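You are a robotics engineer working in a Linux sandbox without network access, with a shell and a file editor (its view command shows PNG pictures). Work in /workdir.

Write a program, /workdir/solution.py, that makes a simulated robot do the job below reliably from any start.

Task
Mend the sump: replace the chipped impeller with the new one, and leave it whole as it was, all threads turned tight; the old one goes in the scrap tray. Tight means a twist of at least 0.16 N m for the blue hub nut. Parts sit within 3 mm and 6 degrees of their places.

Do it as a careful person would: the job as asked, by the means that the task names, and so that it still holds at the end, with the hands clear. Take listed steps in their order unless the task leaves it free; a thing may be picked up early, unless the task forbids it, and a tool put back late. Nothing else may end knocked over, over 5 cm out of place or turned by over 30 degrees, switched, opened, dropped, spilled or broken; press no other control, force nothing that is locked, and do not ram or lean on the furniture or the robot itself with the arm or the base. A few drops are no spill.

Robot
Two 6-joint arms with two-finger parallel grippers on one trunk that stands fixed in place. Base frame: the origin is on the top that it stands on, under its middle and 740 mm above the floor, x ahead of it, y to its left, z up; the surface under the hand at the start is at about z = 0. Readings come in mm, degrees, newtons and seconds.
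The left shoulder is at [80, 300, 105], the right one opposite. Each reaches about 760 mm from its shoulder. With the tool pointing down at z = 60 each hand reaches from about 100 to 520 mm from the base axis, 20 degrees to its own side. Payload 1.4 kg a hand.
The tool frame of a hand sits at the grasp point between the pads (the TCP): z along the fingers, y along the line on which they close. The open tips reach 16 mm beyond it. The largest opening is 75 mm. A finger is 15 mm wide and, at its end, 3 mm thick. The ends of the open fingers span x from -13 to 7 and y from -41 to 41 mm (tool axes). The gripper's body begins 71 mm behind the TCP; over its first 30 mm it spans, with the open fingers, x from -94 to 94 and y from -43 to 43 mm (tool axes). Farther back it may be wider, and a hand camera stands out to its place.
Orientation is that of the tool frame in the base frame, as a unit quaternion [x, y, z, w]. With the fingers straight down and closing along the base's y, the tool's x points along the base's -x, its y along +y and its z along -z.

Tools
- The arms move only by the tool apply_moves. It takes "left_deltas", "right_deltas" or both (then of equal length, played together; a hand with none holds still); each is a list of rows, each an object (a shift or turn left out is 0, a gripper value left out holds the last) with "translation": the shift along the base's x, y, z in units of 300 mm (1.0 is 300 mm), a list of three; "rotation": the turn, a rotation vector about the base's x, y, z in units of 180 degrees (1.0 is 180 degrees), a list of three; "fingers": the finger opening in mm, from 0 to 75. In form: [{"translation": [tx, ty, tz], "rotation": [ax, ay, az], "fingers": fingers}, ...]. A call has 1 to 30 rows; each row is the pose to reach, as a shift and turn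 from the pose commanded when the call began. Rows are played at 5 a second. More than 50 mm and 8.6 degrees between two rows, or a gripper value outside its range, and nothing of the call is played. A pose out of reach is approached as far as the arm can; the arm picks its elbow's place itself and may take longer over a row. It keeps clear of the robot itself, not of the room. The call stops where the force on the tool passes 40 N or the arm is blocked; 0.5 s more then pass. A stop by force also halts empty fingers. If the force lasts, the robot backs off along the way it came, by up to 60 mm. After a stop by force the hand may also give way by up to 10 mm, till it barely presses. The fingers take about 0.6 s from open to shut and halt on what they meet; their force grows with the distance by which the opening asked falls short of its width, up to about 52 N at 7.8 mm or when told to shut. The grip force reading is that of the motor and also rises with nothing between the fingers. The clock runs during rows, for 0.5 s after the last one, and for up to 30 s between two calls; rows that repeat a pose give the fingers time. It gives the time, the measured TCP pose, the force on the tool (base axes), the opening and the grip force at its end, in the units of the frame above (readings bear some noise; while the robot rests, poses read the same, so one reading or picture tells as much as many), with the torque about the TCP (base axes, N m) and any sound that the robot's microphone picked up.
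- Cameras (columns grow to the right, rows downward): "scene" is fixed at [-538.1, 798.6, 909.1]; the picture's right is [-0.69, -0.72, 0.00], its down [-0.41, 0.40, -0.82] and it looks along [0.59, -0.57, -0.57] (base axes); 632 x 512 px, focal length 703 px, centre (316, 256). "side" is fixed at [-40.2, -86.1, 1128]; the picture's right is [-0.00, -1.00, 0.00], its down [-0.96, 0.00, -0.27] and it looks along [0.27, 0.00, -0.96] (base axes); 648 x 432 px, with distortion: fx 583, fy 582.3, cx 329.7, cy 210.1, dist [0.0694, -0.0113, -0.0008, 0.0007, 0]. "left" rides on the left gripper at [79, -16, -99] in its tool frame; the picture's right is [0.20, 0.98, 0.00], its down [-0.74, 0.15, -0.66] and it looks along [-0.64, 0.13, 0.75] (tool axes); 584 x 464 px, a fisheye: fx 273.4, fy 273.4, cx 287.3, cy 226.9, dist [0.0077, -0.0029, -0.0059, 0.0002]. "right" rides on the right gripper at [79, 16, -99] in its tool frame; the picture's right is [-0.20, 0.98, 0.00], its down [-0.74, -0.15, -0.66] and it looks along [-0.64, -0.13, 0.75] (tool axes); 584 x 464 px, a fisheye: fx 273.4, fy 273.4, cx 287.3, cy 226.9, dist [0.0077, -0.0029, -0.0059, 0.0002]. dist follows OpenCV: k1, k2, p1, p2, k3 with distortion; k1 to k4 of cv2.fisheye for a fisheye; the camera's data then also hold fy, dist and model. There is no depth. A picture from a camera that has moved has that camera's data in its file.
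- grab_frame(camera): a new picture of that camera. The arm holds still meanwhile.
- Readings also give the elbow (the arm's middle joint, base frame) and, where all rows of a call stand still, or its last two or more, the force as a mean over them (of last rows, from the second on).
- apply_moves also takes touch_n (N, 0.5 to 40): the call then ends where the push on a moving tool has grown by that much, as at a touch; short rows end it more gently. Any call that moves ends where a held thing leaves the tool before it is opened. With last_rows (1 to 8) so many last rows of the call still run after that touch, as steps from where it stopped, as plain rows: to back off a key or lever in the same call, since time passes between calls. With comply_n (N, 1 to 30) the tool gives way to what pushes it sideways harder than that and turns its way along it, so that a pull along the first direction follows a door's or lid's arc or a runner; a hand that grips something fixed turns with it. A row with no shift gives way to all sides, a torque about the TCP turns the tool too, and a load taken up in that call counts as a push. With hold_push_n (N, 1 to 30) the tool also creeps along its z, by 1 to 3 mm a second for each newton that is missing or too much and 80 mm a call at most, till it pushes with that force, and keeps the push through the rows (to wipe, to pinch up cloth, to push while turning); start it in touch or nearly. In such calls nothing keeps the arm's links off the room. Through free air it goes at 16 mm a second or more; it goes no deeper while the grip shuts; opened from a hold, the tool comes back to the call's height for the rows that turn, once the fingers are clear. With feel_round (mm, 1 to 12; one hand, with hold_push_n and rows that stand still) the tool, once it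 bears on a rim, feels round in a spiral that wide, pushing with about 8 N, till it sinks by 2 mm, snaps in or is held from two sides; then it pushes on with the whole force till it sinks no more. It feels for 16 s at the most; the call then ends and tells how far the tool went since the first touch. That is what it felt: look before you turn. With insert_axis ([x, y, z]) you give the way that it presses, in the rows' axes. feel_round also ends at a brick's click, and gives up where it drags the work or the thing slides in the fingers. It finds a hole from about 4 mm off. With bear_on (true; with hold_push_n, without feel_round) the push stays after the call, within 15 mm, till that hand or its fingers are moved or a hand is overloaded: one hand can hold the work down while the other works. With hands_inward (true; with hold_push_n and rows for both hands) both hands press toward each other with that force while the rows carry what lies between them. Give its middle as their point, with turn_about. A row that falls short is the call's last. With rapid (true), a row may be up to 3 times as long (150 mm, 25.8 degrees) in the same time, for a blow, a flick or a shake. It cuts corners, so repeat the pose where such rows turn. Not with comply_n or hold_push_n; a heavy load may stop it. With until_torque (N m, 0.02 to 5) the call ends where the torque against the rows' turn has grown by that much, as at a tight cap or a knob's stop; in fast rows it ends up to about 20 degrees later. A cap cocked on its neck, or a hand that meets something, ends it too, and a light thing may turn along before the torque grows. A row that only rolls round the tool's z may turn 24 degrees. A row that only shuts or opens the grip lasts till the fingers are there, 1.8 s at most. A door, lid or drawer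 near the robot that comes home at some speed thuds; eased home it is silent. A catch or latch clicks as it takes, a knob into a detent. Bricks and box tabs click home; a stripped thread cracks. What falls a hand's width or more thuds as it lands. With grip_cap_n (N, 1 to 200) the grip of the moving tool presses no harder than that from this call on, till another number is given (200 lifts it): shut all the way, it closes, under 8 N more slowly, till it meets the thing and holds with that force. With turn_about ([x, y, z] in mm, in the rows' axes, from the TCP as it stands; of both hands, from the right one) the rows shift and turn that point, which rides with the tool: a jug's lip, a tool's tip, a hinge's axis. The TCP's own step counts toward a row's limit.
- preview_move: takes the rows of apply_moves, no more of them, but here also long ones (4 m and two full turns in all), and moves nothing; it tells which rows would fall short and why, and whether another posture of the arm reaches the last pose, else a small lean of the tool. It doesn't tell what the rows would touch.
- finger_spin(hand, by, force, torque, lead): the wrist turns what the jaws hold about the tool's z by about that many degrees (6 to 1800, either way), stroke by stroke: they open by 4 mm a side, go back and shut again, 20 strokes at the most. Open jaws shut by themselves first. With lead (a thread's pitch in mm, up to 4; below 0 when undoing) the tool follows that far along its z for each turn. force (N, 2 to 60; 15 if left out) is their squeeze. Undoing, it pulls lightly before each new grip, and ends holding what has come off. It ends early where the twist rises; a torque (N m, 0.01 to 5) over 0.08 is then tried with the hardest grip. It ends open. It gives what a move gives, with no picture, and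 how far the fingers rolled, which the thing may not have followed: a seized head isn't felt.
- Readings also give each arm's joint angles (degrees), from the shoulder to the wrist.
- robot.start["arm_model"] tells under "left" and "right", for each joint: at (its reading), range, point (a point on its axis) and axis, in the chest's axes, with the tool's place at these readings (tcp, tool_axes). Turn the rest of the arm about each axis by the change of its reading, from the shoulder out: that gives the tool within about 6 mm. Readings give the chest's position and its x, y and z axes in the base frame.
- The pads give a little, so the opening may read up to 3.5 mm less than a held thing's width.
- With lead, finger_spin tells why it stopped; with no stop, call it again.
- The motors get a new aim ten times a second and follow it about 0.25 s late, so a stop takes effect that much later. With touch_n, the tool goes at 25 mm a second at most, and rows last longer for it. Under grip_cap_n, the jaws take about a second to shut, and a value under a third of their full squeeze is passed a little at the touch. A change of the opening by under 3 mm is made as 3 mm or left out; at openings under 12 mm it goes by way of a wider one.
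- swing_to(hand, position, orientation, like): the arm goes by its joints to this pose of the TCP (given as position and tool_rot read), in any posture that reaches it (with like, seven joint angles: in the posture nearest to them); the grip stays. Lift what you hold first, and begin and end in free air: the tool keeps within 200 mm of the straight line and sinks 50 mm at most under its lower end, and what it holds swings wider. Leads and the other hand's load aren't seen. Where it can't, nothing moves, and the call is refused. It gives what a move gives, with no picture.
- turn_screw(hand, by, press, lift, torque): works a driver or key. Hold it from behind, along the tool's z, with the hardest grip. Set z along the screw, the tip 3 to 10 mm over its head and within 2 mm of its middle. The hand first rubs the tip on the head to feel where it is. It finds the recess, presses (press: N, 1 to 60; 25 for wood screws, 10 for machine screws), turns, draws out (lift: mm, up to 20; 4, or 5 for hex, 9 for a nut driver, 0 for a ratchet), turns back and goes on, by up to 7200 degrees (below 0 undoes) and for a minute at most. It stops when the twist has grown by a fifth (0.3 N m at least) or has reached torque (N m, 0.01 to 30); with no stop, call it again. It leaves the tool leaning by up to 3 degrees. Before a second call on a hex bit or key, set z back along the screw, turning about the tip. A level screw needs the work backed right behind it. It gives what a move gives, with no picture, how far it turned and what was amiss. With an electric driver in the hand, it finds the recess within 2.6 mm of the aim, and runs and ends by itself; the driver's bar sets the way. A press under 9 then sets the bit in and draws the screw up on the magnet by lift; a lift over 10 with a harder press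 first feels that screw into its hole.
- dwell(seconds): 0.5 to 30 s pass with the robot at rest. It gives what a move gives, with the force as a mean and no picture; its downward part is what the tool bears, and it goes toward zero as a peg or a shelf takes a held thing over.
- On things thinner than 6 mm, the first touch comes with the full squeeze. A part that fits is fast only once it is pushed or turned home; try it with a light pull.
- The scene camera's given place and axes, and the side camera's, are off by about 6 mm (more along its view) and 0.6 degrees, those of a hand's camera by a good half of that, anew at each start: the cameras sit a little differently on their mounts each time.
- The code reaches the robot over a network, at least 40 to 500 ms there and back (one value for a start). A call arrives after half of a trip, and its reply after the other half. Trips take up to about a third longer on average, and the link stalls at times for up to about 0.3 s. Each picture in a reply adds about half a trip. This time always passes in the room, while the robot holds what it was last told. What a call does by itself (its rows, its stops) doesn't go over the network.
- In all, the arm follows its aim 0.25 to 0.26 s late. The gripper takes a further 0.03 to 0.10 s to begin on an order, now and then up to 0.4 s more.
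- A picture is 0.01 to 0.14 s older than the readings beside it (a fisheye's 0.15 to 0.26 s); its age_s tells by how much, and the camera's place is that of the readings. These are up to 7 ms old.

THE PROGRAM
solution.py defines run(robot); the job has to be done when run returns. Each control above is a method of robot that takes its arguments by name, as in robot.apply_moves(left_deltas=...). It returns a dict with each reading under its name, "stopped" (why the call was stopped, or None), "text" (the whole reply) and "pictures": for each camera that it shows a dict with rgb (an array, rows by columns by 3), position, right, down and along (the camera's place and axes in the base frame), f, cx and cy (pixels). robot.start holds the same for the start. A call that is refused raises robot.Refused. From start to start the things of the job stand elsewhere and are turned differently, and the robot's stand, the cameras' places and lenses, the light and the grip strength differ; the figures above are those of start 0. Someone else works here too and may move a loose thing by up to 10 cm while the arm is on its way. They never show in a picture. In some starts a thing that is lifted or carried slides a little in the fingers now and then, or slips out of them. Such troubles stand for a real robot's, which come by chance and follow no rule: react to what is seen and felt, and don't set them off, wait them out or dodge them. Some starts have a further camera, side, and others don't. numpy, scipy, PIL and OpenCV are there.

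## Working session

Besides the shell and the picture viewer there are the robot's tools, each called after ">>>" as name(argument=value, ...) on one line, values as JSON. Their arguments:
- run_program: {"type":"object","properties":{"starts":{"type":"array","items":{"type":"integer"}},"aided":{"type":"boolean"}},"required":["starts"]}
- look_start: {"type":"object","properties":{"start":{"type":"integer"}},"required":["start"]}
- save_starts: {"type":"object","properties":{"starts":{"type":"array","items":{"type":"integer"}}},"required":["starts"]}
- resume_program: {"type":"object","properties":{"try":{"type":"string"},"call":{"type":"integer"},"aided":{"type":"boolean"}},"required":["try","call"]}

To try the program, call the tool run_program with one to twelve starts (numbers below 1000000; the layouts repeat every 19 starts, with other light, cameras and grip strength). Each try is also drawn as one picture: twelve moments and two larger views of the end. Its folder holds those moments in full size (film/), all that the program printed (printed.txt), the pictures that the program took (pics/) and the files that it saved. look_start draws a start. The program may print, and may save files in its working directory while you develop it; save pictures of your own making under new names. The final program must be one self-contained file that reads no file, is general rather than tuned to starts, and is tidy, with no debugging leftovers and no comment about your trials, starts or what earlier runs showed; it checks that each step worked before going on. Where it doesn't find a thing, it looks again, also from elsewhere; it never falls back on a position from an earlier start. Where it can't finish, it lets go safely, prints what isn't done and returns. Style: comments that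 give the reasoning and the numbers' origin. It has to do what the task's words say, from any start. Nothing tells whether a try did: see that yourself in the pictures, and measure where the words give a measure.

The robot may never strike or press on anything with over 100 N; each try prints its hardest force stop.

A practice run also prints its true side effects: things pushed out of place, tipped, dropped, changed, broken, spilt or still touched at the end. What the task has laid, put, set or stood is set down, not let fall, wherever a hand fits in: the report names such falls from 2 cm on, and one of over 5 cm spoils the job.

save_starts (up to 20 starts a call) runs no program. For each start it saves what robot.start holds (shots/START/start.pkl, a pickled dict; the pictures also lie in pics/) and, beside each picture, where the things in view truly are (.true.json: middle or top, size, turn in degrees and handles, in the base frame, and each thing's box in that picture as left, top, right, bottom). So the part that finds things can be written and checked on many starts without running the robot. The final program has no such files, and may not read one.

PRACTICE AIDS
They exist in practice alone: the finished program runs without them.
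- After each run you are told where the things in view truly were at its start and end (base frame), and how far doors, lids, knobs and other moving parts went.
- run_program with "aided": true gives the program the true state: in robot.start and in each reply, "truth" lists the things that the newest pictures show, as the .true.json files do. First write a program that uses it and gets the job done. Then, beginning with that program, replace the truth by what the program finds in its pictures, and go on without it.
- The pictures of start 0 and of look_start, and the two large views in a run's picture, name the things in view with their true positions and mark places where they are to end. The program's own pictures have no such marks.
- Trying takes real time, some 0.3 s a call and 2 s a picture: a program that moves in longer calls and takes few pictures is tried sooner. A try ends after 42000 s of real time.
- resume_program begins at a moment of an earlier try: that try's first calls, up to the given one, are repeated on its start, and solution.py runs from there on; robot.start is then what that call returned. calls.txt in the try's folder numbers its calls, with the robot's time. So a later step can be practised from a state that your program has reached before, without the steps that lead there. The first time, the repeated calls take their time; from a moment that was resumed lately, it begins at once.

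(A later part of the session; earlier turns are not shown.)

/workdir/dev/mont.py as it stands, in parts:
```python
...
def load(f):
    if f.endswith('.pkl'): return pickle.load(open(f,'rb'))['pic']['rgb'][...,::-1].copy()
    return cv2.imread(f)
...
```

```bash
cd /workdir; tar czf dev/bak/src_032.tgz src; echo ==103; grep -B9 -A1 '!!!!' runs/032_start103/log.txt | cut -c1-210; echo ==104; grep -B12 -A1 '!!!!' runs/032_start104/log.txt | cut -c1-210; echo ==111; grep -B9 -A2 '!!!!' runs/032_start111/log.txt | cut -c1-210
```

```text
==103
492 l settle<set_down<park [ 29.5 208.2  42.5] yaw -15 tilt 10.2 F [ 0.3 -1.6  4.4] T [0.23 0.2  0.03] w 36.3 part [ 31.1 208.4  17. ] sl 0.6
493 l settle<set_down<park [ 29.5 208.7  39.5] yaw -15 tilt 10.3 F [-0.3 -0.3  5.3] T [ 0.11  0.   -0.04] w 36.3 part [ 31.2 209.   14. ] sl 0.6
494 l settle<set_down<park [ 29.6 208.8  39.4] yaw -15 tilt 10.2 F [-2.3 -1.3  5.5] T [ 0.07 -0.06  0.02] w 36.3 part [ 31.2 209.1  13.9] sl 0.5
495 l settle<set_down<park [ 29.6 209.   39.4] yaw -15 tilt 10.2 F [-6.1 -0.4  5.1] T [-0.08 -0.27 -0.09] w 36.3 part [ 31.3 209.3  13.9] sl 0.5
496 l settle<set_down<park [ 30.1 209.   39.4] yaw -15 tilt 10.3 F [ 0.  -1.3  8.6] T [ 0.19  0.05 -0.02] w 36.3 part [ 31.8 209.3  13.9] sl 0.6
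497 l settle<set_down<park [ 29.6 208.8  39.4] yaw -15 tilt 10.2 F [-1.  -2.3  7. ] T [0.22 0.01 0.01] w 36.3 part [ 31.2 209.1  13.9] sl 0.5
498 l settle<set_down<park [ 29.6 208.8  39.4] yaw -15 tilt 10.2 F [-3.5 -1.7  6. ] T [ 0.13 -0.24  0.03] w 36.3 part [ 31.2 209.1  13.9] sl 0.5
499 l settle<set_down<park [ 29.6 208.9  39.4] yaw -15 tilt 10.2 F [-0.6 -2.9  7.1] T [ 0.26 -0.02 -0.01] w 36.3 part [ 31.2 209.1  13.9] sl 0.5
500 l slide<lower<set_down [ 29.7 208.2  39. ] yaw -15 tilt 10.3 F [ 1.1 -1.1 13.3] T [ 0.18 -0.08 -0.02] w 36.3 part [ 31.4 208.4  13.5] sl 0.6
STEP 500 !!!! Mishap something is in the way of the filter screen
STEP 500 c202 empty left
==104
814 r settle<fit<put_on [  0.1  -1.9 135.8] yaw 90 tilt 9.0 F [2.9 3.2 2. ] T [-0.04  0.05 -0.01] w 41.1 part [  0.1  -0.3 116.1] sl 0.2
STEP 814 c381 slip_on right
816 r slide<lower<slip_on [ -0.8  -1.9 124.9] yaw 90 tilt 9.0 F [4.3 5.9 2.3] T [-0.01  0.03 -0.03] w 41.1 part [ -0.8  -0.3 105.2] sl 0.5
817 r slide<lower<slip_on [ -1.1  -1.2 120.4] yaw 90 tilt 9.0 F [ 0.2 -0.6  0.1] T [-0.03  0.04 -0.03] w 41.1 part [ -1.1   0.4 100.7] sl 0.5
818 r slide<lower<slip_on [ -0.7  -0.7 116. ] yaw 90 tilt 9.0 F [ 0.8  2.1 -0.3] T [0.01 0.02 0.03] w 41.1 part [-0.8  0.9 96.3] sl 0.5
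819 r slide<lower<slip_on [ -0.9  -0.9 113.7] yaw 90 tilt 9.2 F [5.6 6.7 4.3] T [-0.09  0.08  0.04] w 41.1 part [-0.9  0.8 94. ] sl 0.2
STEP   -> True
820 r relax<fit<put_on [ -1.8  -0.9 115.3] yaw 90 tilt 9.2 F [-1.8 -2.8 -2.6] T [ 0.01 -0.06  0.02] w 41.1 part [-1.8  0.8 95.6] sl 0.2
822 r set_fingers<let_go<fit [ -1.3  -1.  115.3] yaw 90 tilt 9.3 F [-1.2 -1.1 -0.9] T [ 0.    0.03 -0.01] w 55.1 
823 r slide<withdraw<put_on [ -1.2  -1.1 168. ] yaw 90 tilt 9.9 F [-6.1 -6.7 -5.7] T [ 0.08 -0.03  0.  ] w 55.1 
  LOOK 45 r True shape:0.94/153 d[ 0.  -0.1  0.4  0.1  0.3  0.3] S [319.9  13.4   2.7] 
  INSPECT spray arm [-0.8  0.3  5.7 -2.4  3.3  0.5] spray_arm_shape:0.60/48 d[ 1.  -0.5 -7.9 -2.4  3.3 -2.6]
STEP 824 !!!! Mishap the spray arm is not down in its seat
STEP 824 c389 put_on spray arm
==111
662 l travel<reach_for<fetch [118.7 285.2  91.2] yaw 15 tilt 0.4 F [2.4 1.5 2.3] T [-0.03  0.06 -0.01] w 50.7 
  LOOK 36 l False shape:0.00/0 d[0. 0. 0. 0. 0. 0.] S [328.  108.7   2.6] 
  FIND filter screen True [120.2 283.2  -1.1] yaw -15.0 screen_shape:0.99/95 d[ 1.3 -1.1 -0.9  0.2  0.2 -0. ]
666 l slide<reach_for<fetch [119.7 284.4  49.4] yaw 15 tilt 0.4 F [2.2 0.2 0.7] T [-0.03  0.06 -0.01] w 50.7 
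667 l settle<reach_for<fetch [119.9 283.2  44.9] yaw 15 tilt 0.1 F [0.7 0.  0.1] T [-0.03  0.01 -0.04] w 50.7 
668 l settle<reach_for<fetch [120.1 283.3  43.3] yaw 15 tilt 0.1 F [ 1.2 -0.1  0.5] T [-0.01  0.01 -0.04] w 50.7 
669 l slide<reach_for<fetch [121.  283.5  21.4] yaw 15 tilt 0.1 F [0.5 0.3 1.2] T [-0.02  0.04 -0.01] w 50.7 
672 l set_fingers<take<pick_up [120.1 283.4  19.2] yaw 15 tilt 0.3 F [-0.9 -0.2  0.2] T [-0.01 -0.03  0.01] w 0.0 
673 l set_fingers<take<pick_up [120.7 282.5  19.2] yaw 15 tilt 0.2 F [3.1 0.4 1.7] T [-0.03  0.04  0.01] w 50.3 
STEP 673 !!!! Mishap the fingers missed the filter screen
STEP 673 c303 put_on filter screen
676 l travel<make_way<plan [-54.2 249.  181.5] yaw 15 tilt 4.1 F [1.4 0.1 1.3] T [0.   0.   0.08] w 50.3 
--
706 l settle<reach_for<fetch [175.6 305.2  22.8] yaw -45 tilt 3.0 F [-1.8 -0.8 -0.2] T [ 0.03 -0.04 -0.01] w 50.3 
707 l settle<reach_for<fetch [176.5 305.4  25.4] yaw -45 tilt 3.2 F [-3.6 -0.9 -0.4] T [ 0.03 -0.03  0.03] w 50.3 
708 l settle<reach_for<fetch [177.8 304.8  25.5] yaw -45 tilt 3.3 F [-1.4 -1.   0.2] T [-0.01  0.01  0.01] w 50.3 
709 l settle<reach_for<fetch [177.5 304.8  23.5] yaw -45 tilt 3.2 F [3.9 0.6 1.9] T [ 0.06  0.04 -0.01] w 50.3 
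711 l set_fingers<take<pick_up [177.5 304.7  22.5] yaw -45 tilt 3.0 F [3.8 0.6 0.5] T [-0.04  0.2  -0.01] w 37.4 
712 l slide<lift<pick_up [177.7 303.   49.3] yaw -45 tilt 2.9 F [-12.2  -2.1  -3.8] T [ 0.03 -0.03  0.  ] w 38.1 part [177.5 303.1  26.4] sl 0.2
   !! 714.0 ['stopped in row 1 (left hand): the held thing left the tool']
716 l set_fingers<check_hold<play [178.3 304.9  52.4] yaw -45 tilt 3.0 F [1.2 0.7 0.7] T [0.02 0.05 0.03] w 50.7 
716 l settle<lift<pick_up [178.3 304.9  52.4] yaw -45 tilt 3.0 F [1.2 0.7 0.7] T [0.02 0.05 0.03] w 50.7 
STEP 716 !!!! Mishap the filter screen slipped out of the left hand
STEP 716 c328 search filter screen
718 l slide<withdraw<search [180.3 302.6 159.8] yaw -45 tilt 13.2 F [ 1.6 -0.2  0.2] T [ 0.   -0.01  0.02] w 50.7 
```

```bash
cd /workdir; python3 - <<'E'
import pickle,glob
for d in ['runs/030_start29']:
    last=None
    for f in sorted(glob.glob(d+'/look_*.pkl')):
        e=pickle.load(open(f,'rb'))
        for t in e['truth'] or []:
            if t['name']=='sump leaflet':
                c=(t['centre'],t['yaw'])
                if c!=last: print(f[-7:-4],e['hand'],c,t.get('size')); last=c
E
head -30 runs/030_start29/log.txt | cut -c1-170
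```

```text
001 left ([467.0, -324.0, 133.0], -85.0) [420.0, 193.0, 265.0]
019 right ([468.0, -324.0, 133.0], -85.0) [420.0, 193.0, 265.0]
026 right ([469.0, -326.0, 133.0], -85.0) [420.0, 193.0, 265.0]
038 right ([476.0, -322.0, 133.0], -87.0) [420.0, 193.0, 265.0]
043 right ([480.0, -320.0, 133.0], -86.0) [420.0, 193.0, 265.0]
STEP 0 c0 begin
2 l slide<begin<g [ -2.2 355.4 185.3] yaw 15 tilt 4.3 F [2.  0.  0.1] T [ 0.03 -0.1   0.04] w 74.9 
4 r slide<begin<g [  -6.5 -357.5  184.1] yaw -15 tilt 3.8 F [ 0.4  0.6 -2. ] T [ 0.   -0.06 -0.04] w 74.9 
6 l travel<survey<begin [ 37.9 254.9 183.9] yaw -34 tilt 4.8 F [-2.   1.2 -1.1] T [-0.03 -0.05  0.03] w 74.9 
     fits <lambda>:0.97/62 d[-0.2  0.8  0.1 -0.  -0.2  0.3] <lambda>:0.89/57 d[-0.9 -0.5  2.7 -0.1  0.2  0.1]
  LOOK 1 l True shape:0.97/160 d[-1.1 22.9  5.1  2.1 -5.1  1. ] S [215.3 -89.6  -3.4] 
12 l travel<survey<begin [  7.4 196.8 188.3] yaw -50 tilt 0.6 F [-0.4 -0.3  0.4] T [-0.03 -0.06  0.01] w 74.9 
  LOOK 2 l True shape:0.99/186 d[-1.4  7.   3.6  2.3 -0.2  0.4] S [210.9 -91.6  -2.7] 
16 l travel<survey<begin [-132.   201.8  187.7] yaw -50 tilt 0.2 F [ 1.5 -1.4  1.5] T [-0.06  0.   -0.02] w 74.9 
  LOOK 3 l True shape:1.00/87 d[-3.3  1.4  3.9 -0.8  1.5  0.2] S [208.9 -94.2  -3. ] 
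21 l travel<survey<begin [  5.7 306.  186.5] yaw 9 tilt 0.3 F [-1.8  0.4 -1.5] T [ 0.04  0.   -0.07] w 74.9 
  LOOK 4 l True shape:0.97/83 d[ 2.3  1.8  0.4 -0.   0.5  0.2] S [210.6 -89.6  -1.9] 
26 l travel<survey<begin [ 61.3 445.5 185.6] yaw 15 tilt 0.2 F [-2.  -1.5 -0.5] T [ 0.   -0.03  0.01] w 74.9 
  LOOK 5 l False shape:0.00/0 d[0. 0. 0. 0. 0. 0.] S [211.1 -90.6  -2.5] 
31 r travel<survey<begin [  34.  -255.4  184.6] yaw 34 tilt 4.0 F [-1.8 -1.  -1.7] T [ 0.02 -0.02 -0.03] w 74.9 
  LOOK 6 r True shape:1.00/145 d[-2.4 -6.2  7.4 -1.1  1.9  1.1] S [238.  -95.2   0.3] 
36 r travel<survey<begin [-16.8 -13.8 185.6] yaw 50 tilt 5.5 F [2.2 0.2 2.4] T [0.01 0.1  0.04] w 74.9 
  LOOK 7 r True shape:0.99/195 d[-1.6 -1.3  3.4 -0.8  0.4 -0.1] S [235.5 -85.5   1.2] 
40 r travel<survey<begin [-157.8  -24.4  184.8] yaw 50 tilt 7.8 F [2.  0.9 2.3] T [-0.02 -0.03  0.02] w 74.9 
  LOOK 8 r True shape:0.97/179 d[-2.7 -1.   1.2 -0.5  0.3 -0.1] S [235.6 -86.5   0.5] 
45 r travel<survey<begin [ -21.2 -123.3  186.2] yaw -10 tilt 8.0 F [1.4 2.1 3. ] T [-0.04  0.    0.  ] w 74.9 
  LOOK 9 r True shape:0.99/146 d[-0.4 -1.9 -1.2 -0.2  0.4 -0.2] S [235.3 -87.9   1.1] 
50 r travel<survey<begin [  35.1 -267.8  183.9] yaw -15 tilt 5.9 F [-1.4  0.7 -0.8] T [ 0.03  0.03 -0.03] w 74.9 
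  LOOK 10 r True shape:0.95/54 d[-2.4 -3.1 -5.4 -0.7  0.3 -0.1] S [230.9 -87.5   1.2] 
  FIND new impeller True [-75.1 218.6  -1.2] yaw -0.0 shape:0.93/43 d[-0.1 -1.1 -2.2 -0.1 -0.2  0. ] shape:0.82/47 d[ 0.1  5.2 -3.2 -0.  -0.3 -0. ]
  FIND scrap tray True [   4.3 -236.7   -0.6] yaw 56.8 tray_shape:0.92/48 d[-1.   0.2  1.6 -0.1  0.3  1.8] tray_shape:0.65/30 d[ 2.7  2.1  0.4 -0.2  0.5  1.9]
  PLAN spray arm right from [ 0.  0. 94.] to [  15. -405.    0.] yaws 90 -45 tilt 0 cpu 3.0
  PLAN filter screen right from [ 0.  0. 72.] to [ 60. 210.   0.] yaws 45 150 tilt 0 cpu 1.7
  PLAN hub nut right from [  0.   0. 115.] to [  75. -150.    0.] yaws 105 60 tilt 0 cpu 1.1
STEP 52 c22 take_off hub nut
```

```bash
cd /workdir; awk '/LOOK 17 /,/LOOK 19 /' runs/030_start29/log.txt | grep -v settle | cut -c1-150 | sed 's/  */ /g'; echo; awk '/LOOK 24 /,/LOOK 26 /' runs/030_start29/log.txt | grep -v settle | cut -c1-150| sed 's/  */ /g'; echo;  awk '/LOOK 35 /,/LOOK 38 /' runs/030_start29/log.txt | grep -v settle | cut -c1-150| sed 's/  */ /g'; echo; awk '/LOOK 41 /,/LOOK 43 /' runs/030_start29/log.txt | grep -v settle | cut -c1-150| sed 's/  */ /g'; python3 - <<'E'
import pickle,glob
for f in sorted(glob.glob('/workdir/runs/030_start29/look_*.pkl'))[10:]:
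    e=pickle.load(open(f,'rb')); print(f[-6:-4],[tuple(map(int,t['centre'][:2])) for t in e['truth'] if t['name']=='sump leaflet'],end=' ')
E
```

```text
 LOOK 17 r True shape:1.00/179 d[-0.7 -0.3 0.6 0.1 0.1 0.1] S [234.9 -86. 3.8] 
 INSPECT spray arm [-0.5 0. -0.3 0.2 0.9 -0.1] spray_arm_shape:0.76/68 d[-0.5 0. -0.3 0.2 0.9 0.4]
402 r slide<reach_for<take_off [ 0.2 -1.1 138.6] yaw 90 tilt 0.5 F [-0.1 0.1 -0.7] T [-0.03 -0.08 -0.07] w 54.8 
404 r slide<reach_for<take_off [ -0.6 0.3 114.7] yaw 90 tilt 0.3 F [0.5 2.1 2. ] T [-0.03 0.03 -0.04] w 54.8 
405 r set_fingers<take<pick_up [ -1.2 0.7 113.8] yaw 90 tilt 0.6 F [-0.5 -0.6 0. ] T [-0.02 0. 0.02] w 41.2 
407 r slide<lift<pick_up [ -1.9 1. 150.5] yaw 90 tilt 0.8 F [-2.8 -4.8 -4.8] T [ 0.07 -0.06 0.02] w 41.2 part [ -1.9 0.3 130.7] sl 0.2 ([232.0, 
 LOOK 18 r True spray_arm_shape:0.89/67 d[-0.1 0.2 -1.1 -0.4 -0.5 0. ] shape:0.99/153 d[-0.1 0.9 0.6 0.3 -0.1 0. ] S [234.8 -85.8 3.4] inhand
419 r travel<set_down<park [ 14.3 -404.6 71.7] yaw -44 tilt 0.7 F [ 1.2 -0.3 -0.4] T [0. 0.04 0.04] w 41.2 part [ 14.5 -404.8 51.9] sl 0.2 ([2
 LOOK 19 r False spray_arm_shape:0.91/67 d[-0.6 -0.2 -0.6 -0.1 -2.4 -0.6] shape:0.00/0 d[0. 0. 0. 0. 0. 0.] S [233.9 -87.3 1.5] inhand [-1.1 0. 2

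 LOOK 24 r True screen_shape:0.89/79 d[-0.9 0.6 -0. -0. 3.1 0. ] shape:0.93/143 d[-3.5 3.5 1. 1.1 0.2 -0.3] S [238.4 -89.7 1.8] inhand [-
474 r slide<set_down<park [ 59.5 206.8 39.1] yaw -30 tilt 0.1 F [-2.2 -3.3 0. ] T [-0.05 0.05 0.06] w 36.3 part [ 59.8 207. 14.8] sl 0.3 ([293.0
477 r slide<lower<set_down [ 58.6 210.9 23.3] yaw -30 tilt 0.2 F [-0.2 -1.2 2.7] T [-0.27 0.1 0.07] w 36.3 part [ 59. 211.1 -1.1] sl 0.2 ([293.
478 r relax<set_down<park [ 57.3 211.9 24.5] yaw -30 tilt 0.3 F [0.7 1.8 0.2] T [-0.04 0.04 0.01] w 36.3 part [ 57.7 212.2 0.2] sl 0.1 ([291.0, 1
479 r set_fingers<let_go<set_down [ 57.3 212.1 23.1] yaw -30 tilt 0.3 F [1.7 0.7 0.9] T [-0.06 0.05 0.03] w 51.2 
481 r slide<set_down<park [ 57.2 214.4 85.7] yaw -30 tilt 4.4 F [-0.8 -2.4 -0.5] T [ 0.03 -0.04 0. ] w 51.2 
 LOOK 25 r True shape:0.93/155 d[ 0.8 0.6 -0.4 0.3 -0. -0. ] S [238.1 -89.1 1.9] 
 FIND filter screen True [ 59. 210.5 -0.9] yaw -74.9 screen_shape:0.99/96 d[ 1.4 1.3 -1.1 0.2 -0.2 -0. ]
STEP 482 c196 scrap chipped impeller
492 r travel<make_way<plan [ 34. -267. 182.3] yaw -15 tilt 3.9 F [ 2.6 -0.6 2.2] T [ 0.03 0.04 -0.03] w 51.2 
493 l set_fingers<plan<reach_for [ 63.1 448.4 187.3] yaw 15 tilt 0.2 F [ 1.6 -0.1 0.8] T [ 0.03 0.03 -0.01] w 28.7 
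495 r set_fingers<plan<reach_for [ 33.7 -268.3 182.3] yaw -15 tilt 3.9 F [1.2 0.4 0.2] T [ 0.01 0.01 -0.01] w 29.4 
 PLAN chipped impeller right from [ 0. -46. 47.] to [ 4. -237. 3.] yaws 15 -3 tilt 0 cpu 0.2 5
499 r travel<reach_for<fetch [ -0.6 -48. 166.8] yaw 15 tilt 0.4 F [ 0.7 -0.4 -0.1] T [0.01 0.05 0.01] w 29.4 
 LOOK 26 r True shape:0.95/227 d[-0.7 0. -0.3 0.1 0.1 0.1] S [235.1 -86. 4.2] 

 LOOK 35 r True shape:0.96/227 d[-1.4 -0.2 -0.3 0.1 0.2 0.1] S [234.4 -85.9 2.8] 
 INSPECT new impeller [ 0.2 -0.2 -1.1 0. -0.2 -90. ] shape:0.95/63 d[ 0.6 -1.4 -1.8 -0.1 -0.1 -0. ]
STEP 617 c283 put_on filter screen
621 r travel<make_way<plan [ 37.3 -271.8 181.9] yaw -15 tilt 4.0 F [2.2 0.8 0.1] T [-0.02 -0.02 -0.04] w 28.7 
622 l set_fingers<plan<reach_for [ 62.2 448.2 187.3] yaw 15 tilt 0.2 F [ 0. -0.2 -0.1] T [0.03 0. 0.02] w 50.8 
624 r set_fingers<plan<reach_for [ 37. -272.6 181.9] yaw -15 tilt 4.0 F [0.8 0. 1.3] T [ 0. 0.01 -0.03] w 50.8 
 PLAN filter screen right from [ 59. 210. -1.] to [ 0. 0. 72.] yaws -45 30 tilt 0 cpu 0.5 5
634 r travel<reach_for<fetch [ 58. 208.4 88.3] yaw -45 tilt 2.3 F [-3.8 -6.4 -2.1] T [ 0.03 -0.02 0.04] w 50.8 
 LOOK 36 r True shape:0.86/124 d[-0.4 0.6 -0.9 0.3 0.1 0.1] S [237.7 -89. 2.7] 
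 FIND filter screen True [ 58.1 210.6 -1. ] yaw -74.9 screen_shape:1.00/97 d[-0.9 0.1 -0. 0.4 -0.3 -0. ]
637 r slide<reach_for<fetch [ 57.2 210.6 49.6] yaw -45 tilt 0.4 F [-4.9 -9.9 -2. ] T [ 0.08 -0.03 0.09] w 50.8 
640 r slide<reach_for<fetch [ 58.4 210.8 23.7] yaw -45 tilt 0.1 F [1.3 1.6 1.2] T [-0.06 0.03 0.04] w 50.8 
643 r set_fingers<take<pick_up [ 56.9 210.1 20.9] yaw -45 tilt 0.4 F [-0.1 0.1 0.9] T [ 0.08 -0.05 -0.01] w 37.3 
645 r slide<lift<pick_up [ 56.2 207.7 46.8] yaw -45 tilt 1.3 F [-2.3 -5.6 -2.9] T [ 0.06 0.03 -0.04] w 37.3 part [ 56.4 207. 25. ] sl 0.9 ([289.0,
 LOOK 37 r True screen_shape:0.96/85 d[-2.2 0.1 2.8 -0.1 10.7 0. ] shape:0.83/108 d[-0.1 1.8 -0.3 0.4 0.2 0. ] S [237.7 -88.4 1.4] inhand [ 
655 r travel<fit<put_on [ -0.2 1.6 157.4] yaw 30 tilt 0.5 F [2.3 2.5 0.1] T [-0.03 0. -0.04] w 37.3 part [ -1.1 1.2 136.1] sl 0.4 ([229.0, -88.
 LOOK 38 r True screen_shape:0.93/83 d[-0.4 -0.2 0.2 0.2 -0.3 0. ] shape:0.92/45 d[ 0.5 0.1 0.5 0.1 -0.2 -0.1] S [235.8 -85.8 4.8] inhand [ 0

 LOOK 41 r False shape:0.00/0 d[0. 0. 0. 0. 0. 0.] S [234.6 -86.8 3. ] 
 FIND spray arm True [ 14. -407.3 0.7] yaw 134.9 spray_arm_shape:1.00/100 d[-1.7 0.4 -1.1 -0. 0. -0.1]
710 r slide<reach_for<fetch [ 11.5 -407.8 48. ] yaw -45 tilt 0.4 F [-0.5 0.2 1.6] T [0.07 0.01 0.01] w 55.1 
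712 r slide<reach_for<fetch [ 15.2 -407.2 21.2] yaw -45 tilt 0.3 F [ 0.7 -1.6 0.5] T [0.06 0.02 0.05] w 55.1 
716 r set_fingers<take<pick_up [ 14.6 -407.1 19.9] yaw -45 tilt 0.1 F [ 0.1 -0.5 1.5] T [-0.04 0.04 0.02] w 41.2 
718 r slide<lift<pick_up [ 13.8 -405.5 45.3] yaw -45 tilt 0.6 F [ 0.5 0.3 -1.6] T [-0.04 -0.02 0.02] w 41.2 part [ 13.5 -405.2 26.1] sl 0.6 ([
 LOOK 42 r False spray_arm_shape:0.90/69 d[ 0.1 -0. -1. -0.1 -1. 0.1] shape:0.00/0 d[0. 0. 0. 0. 0. 0.] S [234.7 -86.8 2.9] inhand [-0.4 -0. 1
731 r travel<fit<put_on [ -1.8 0.8 154.4] yaw 90 tilt 0.3 F [2.9 2.9 2.1] T [-0.03 0.07 -0.03] w 41.2 part [ -1.8 1.3 135.3] sl 0.1 ([231.0, -90.
 LOOK 43 r True spray_arm_shape:0.93/68 d[-0.4 0.2 -1.2 0.2 -2.8 -0.5] shape:0.97/154 d[ 0.1 -0.3 0.3 0.3 0.1 0.2] S [235.5 -85.8 4.4] inhand
11 [(467, -324)] 12 [(467, -324)] 13 [(467, -324)] 14 [(467, -324)] 15 [(467, -324)] 16 [(467, -324)] 17 [(467, -324)] 18 [(467, -324)] 19 [(468, -324)] 20 [(468, -324)] 21 [(468, -324)] 22 [(468, -324)] 23 [(468, -324)] 24 [] 25 [] 26 [(469, -326)] 27 [(469, -326)] 28 [(469, -326)] 29 [(469, -326)] 30 [(469, -326)] 31 [] 32 [] 33 [(469, -326)] 34 [(469, -326)] 35 [(469, -326)] 36 [] 37 [] 38 [(476, -322)] 39 [(476, -322)] 40 [(476, -322)] 41 [(476, -322)] 42 [(476, -322)] 43 [(480, -320)] 44 [(480, -320)] 45 [(480, -320)] 46 [(480, -320)] 47 [(480, -320)] 48 [(480, -320)] 49 [(480, -320)] 50 [(480, -320)] 
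```

View /workdir/runs/030_start29/film.png

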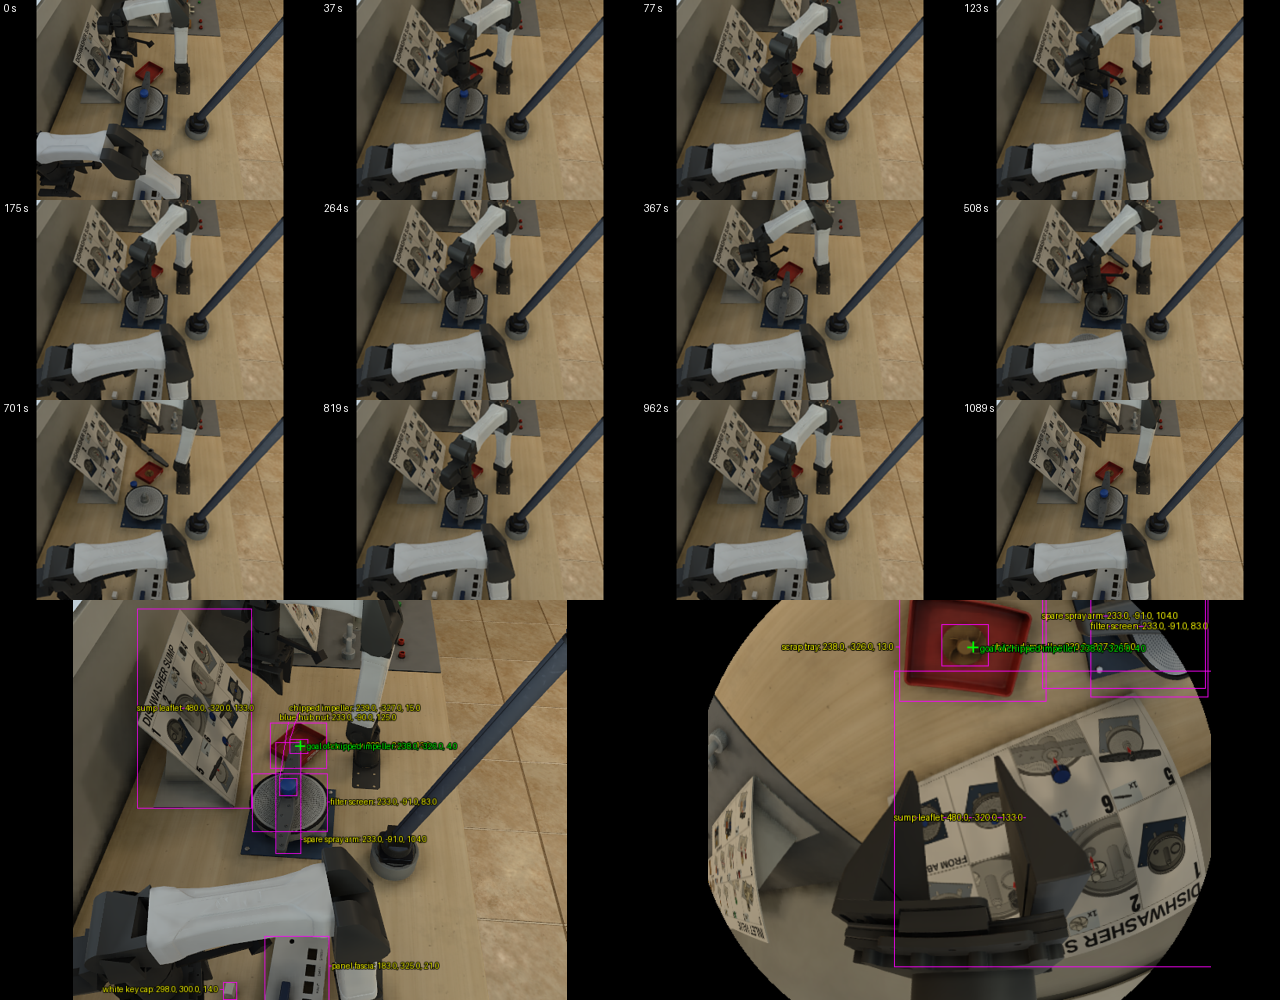

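```bash
cd /workdir; wc -l src/*.py; ls
```

```text
   30 src/d_drop.py
    9 src/d_plan.py
   22 src/d_prev.py
  134 src/dev.py
   43 src/off.py
  158 src/p1_geometry.py
  209 src/p2_vision.py
  159 src/p3_shapes.py
  236 src/p4_bench.py
  362 src/p5_hand.py
  151 src/p6_plan.py
  434 src/p7_job.py
 1947 total
__pycache__
dev
pics
runs
shots
solution.py
src
start0
```

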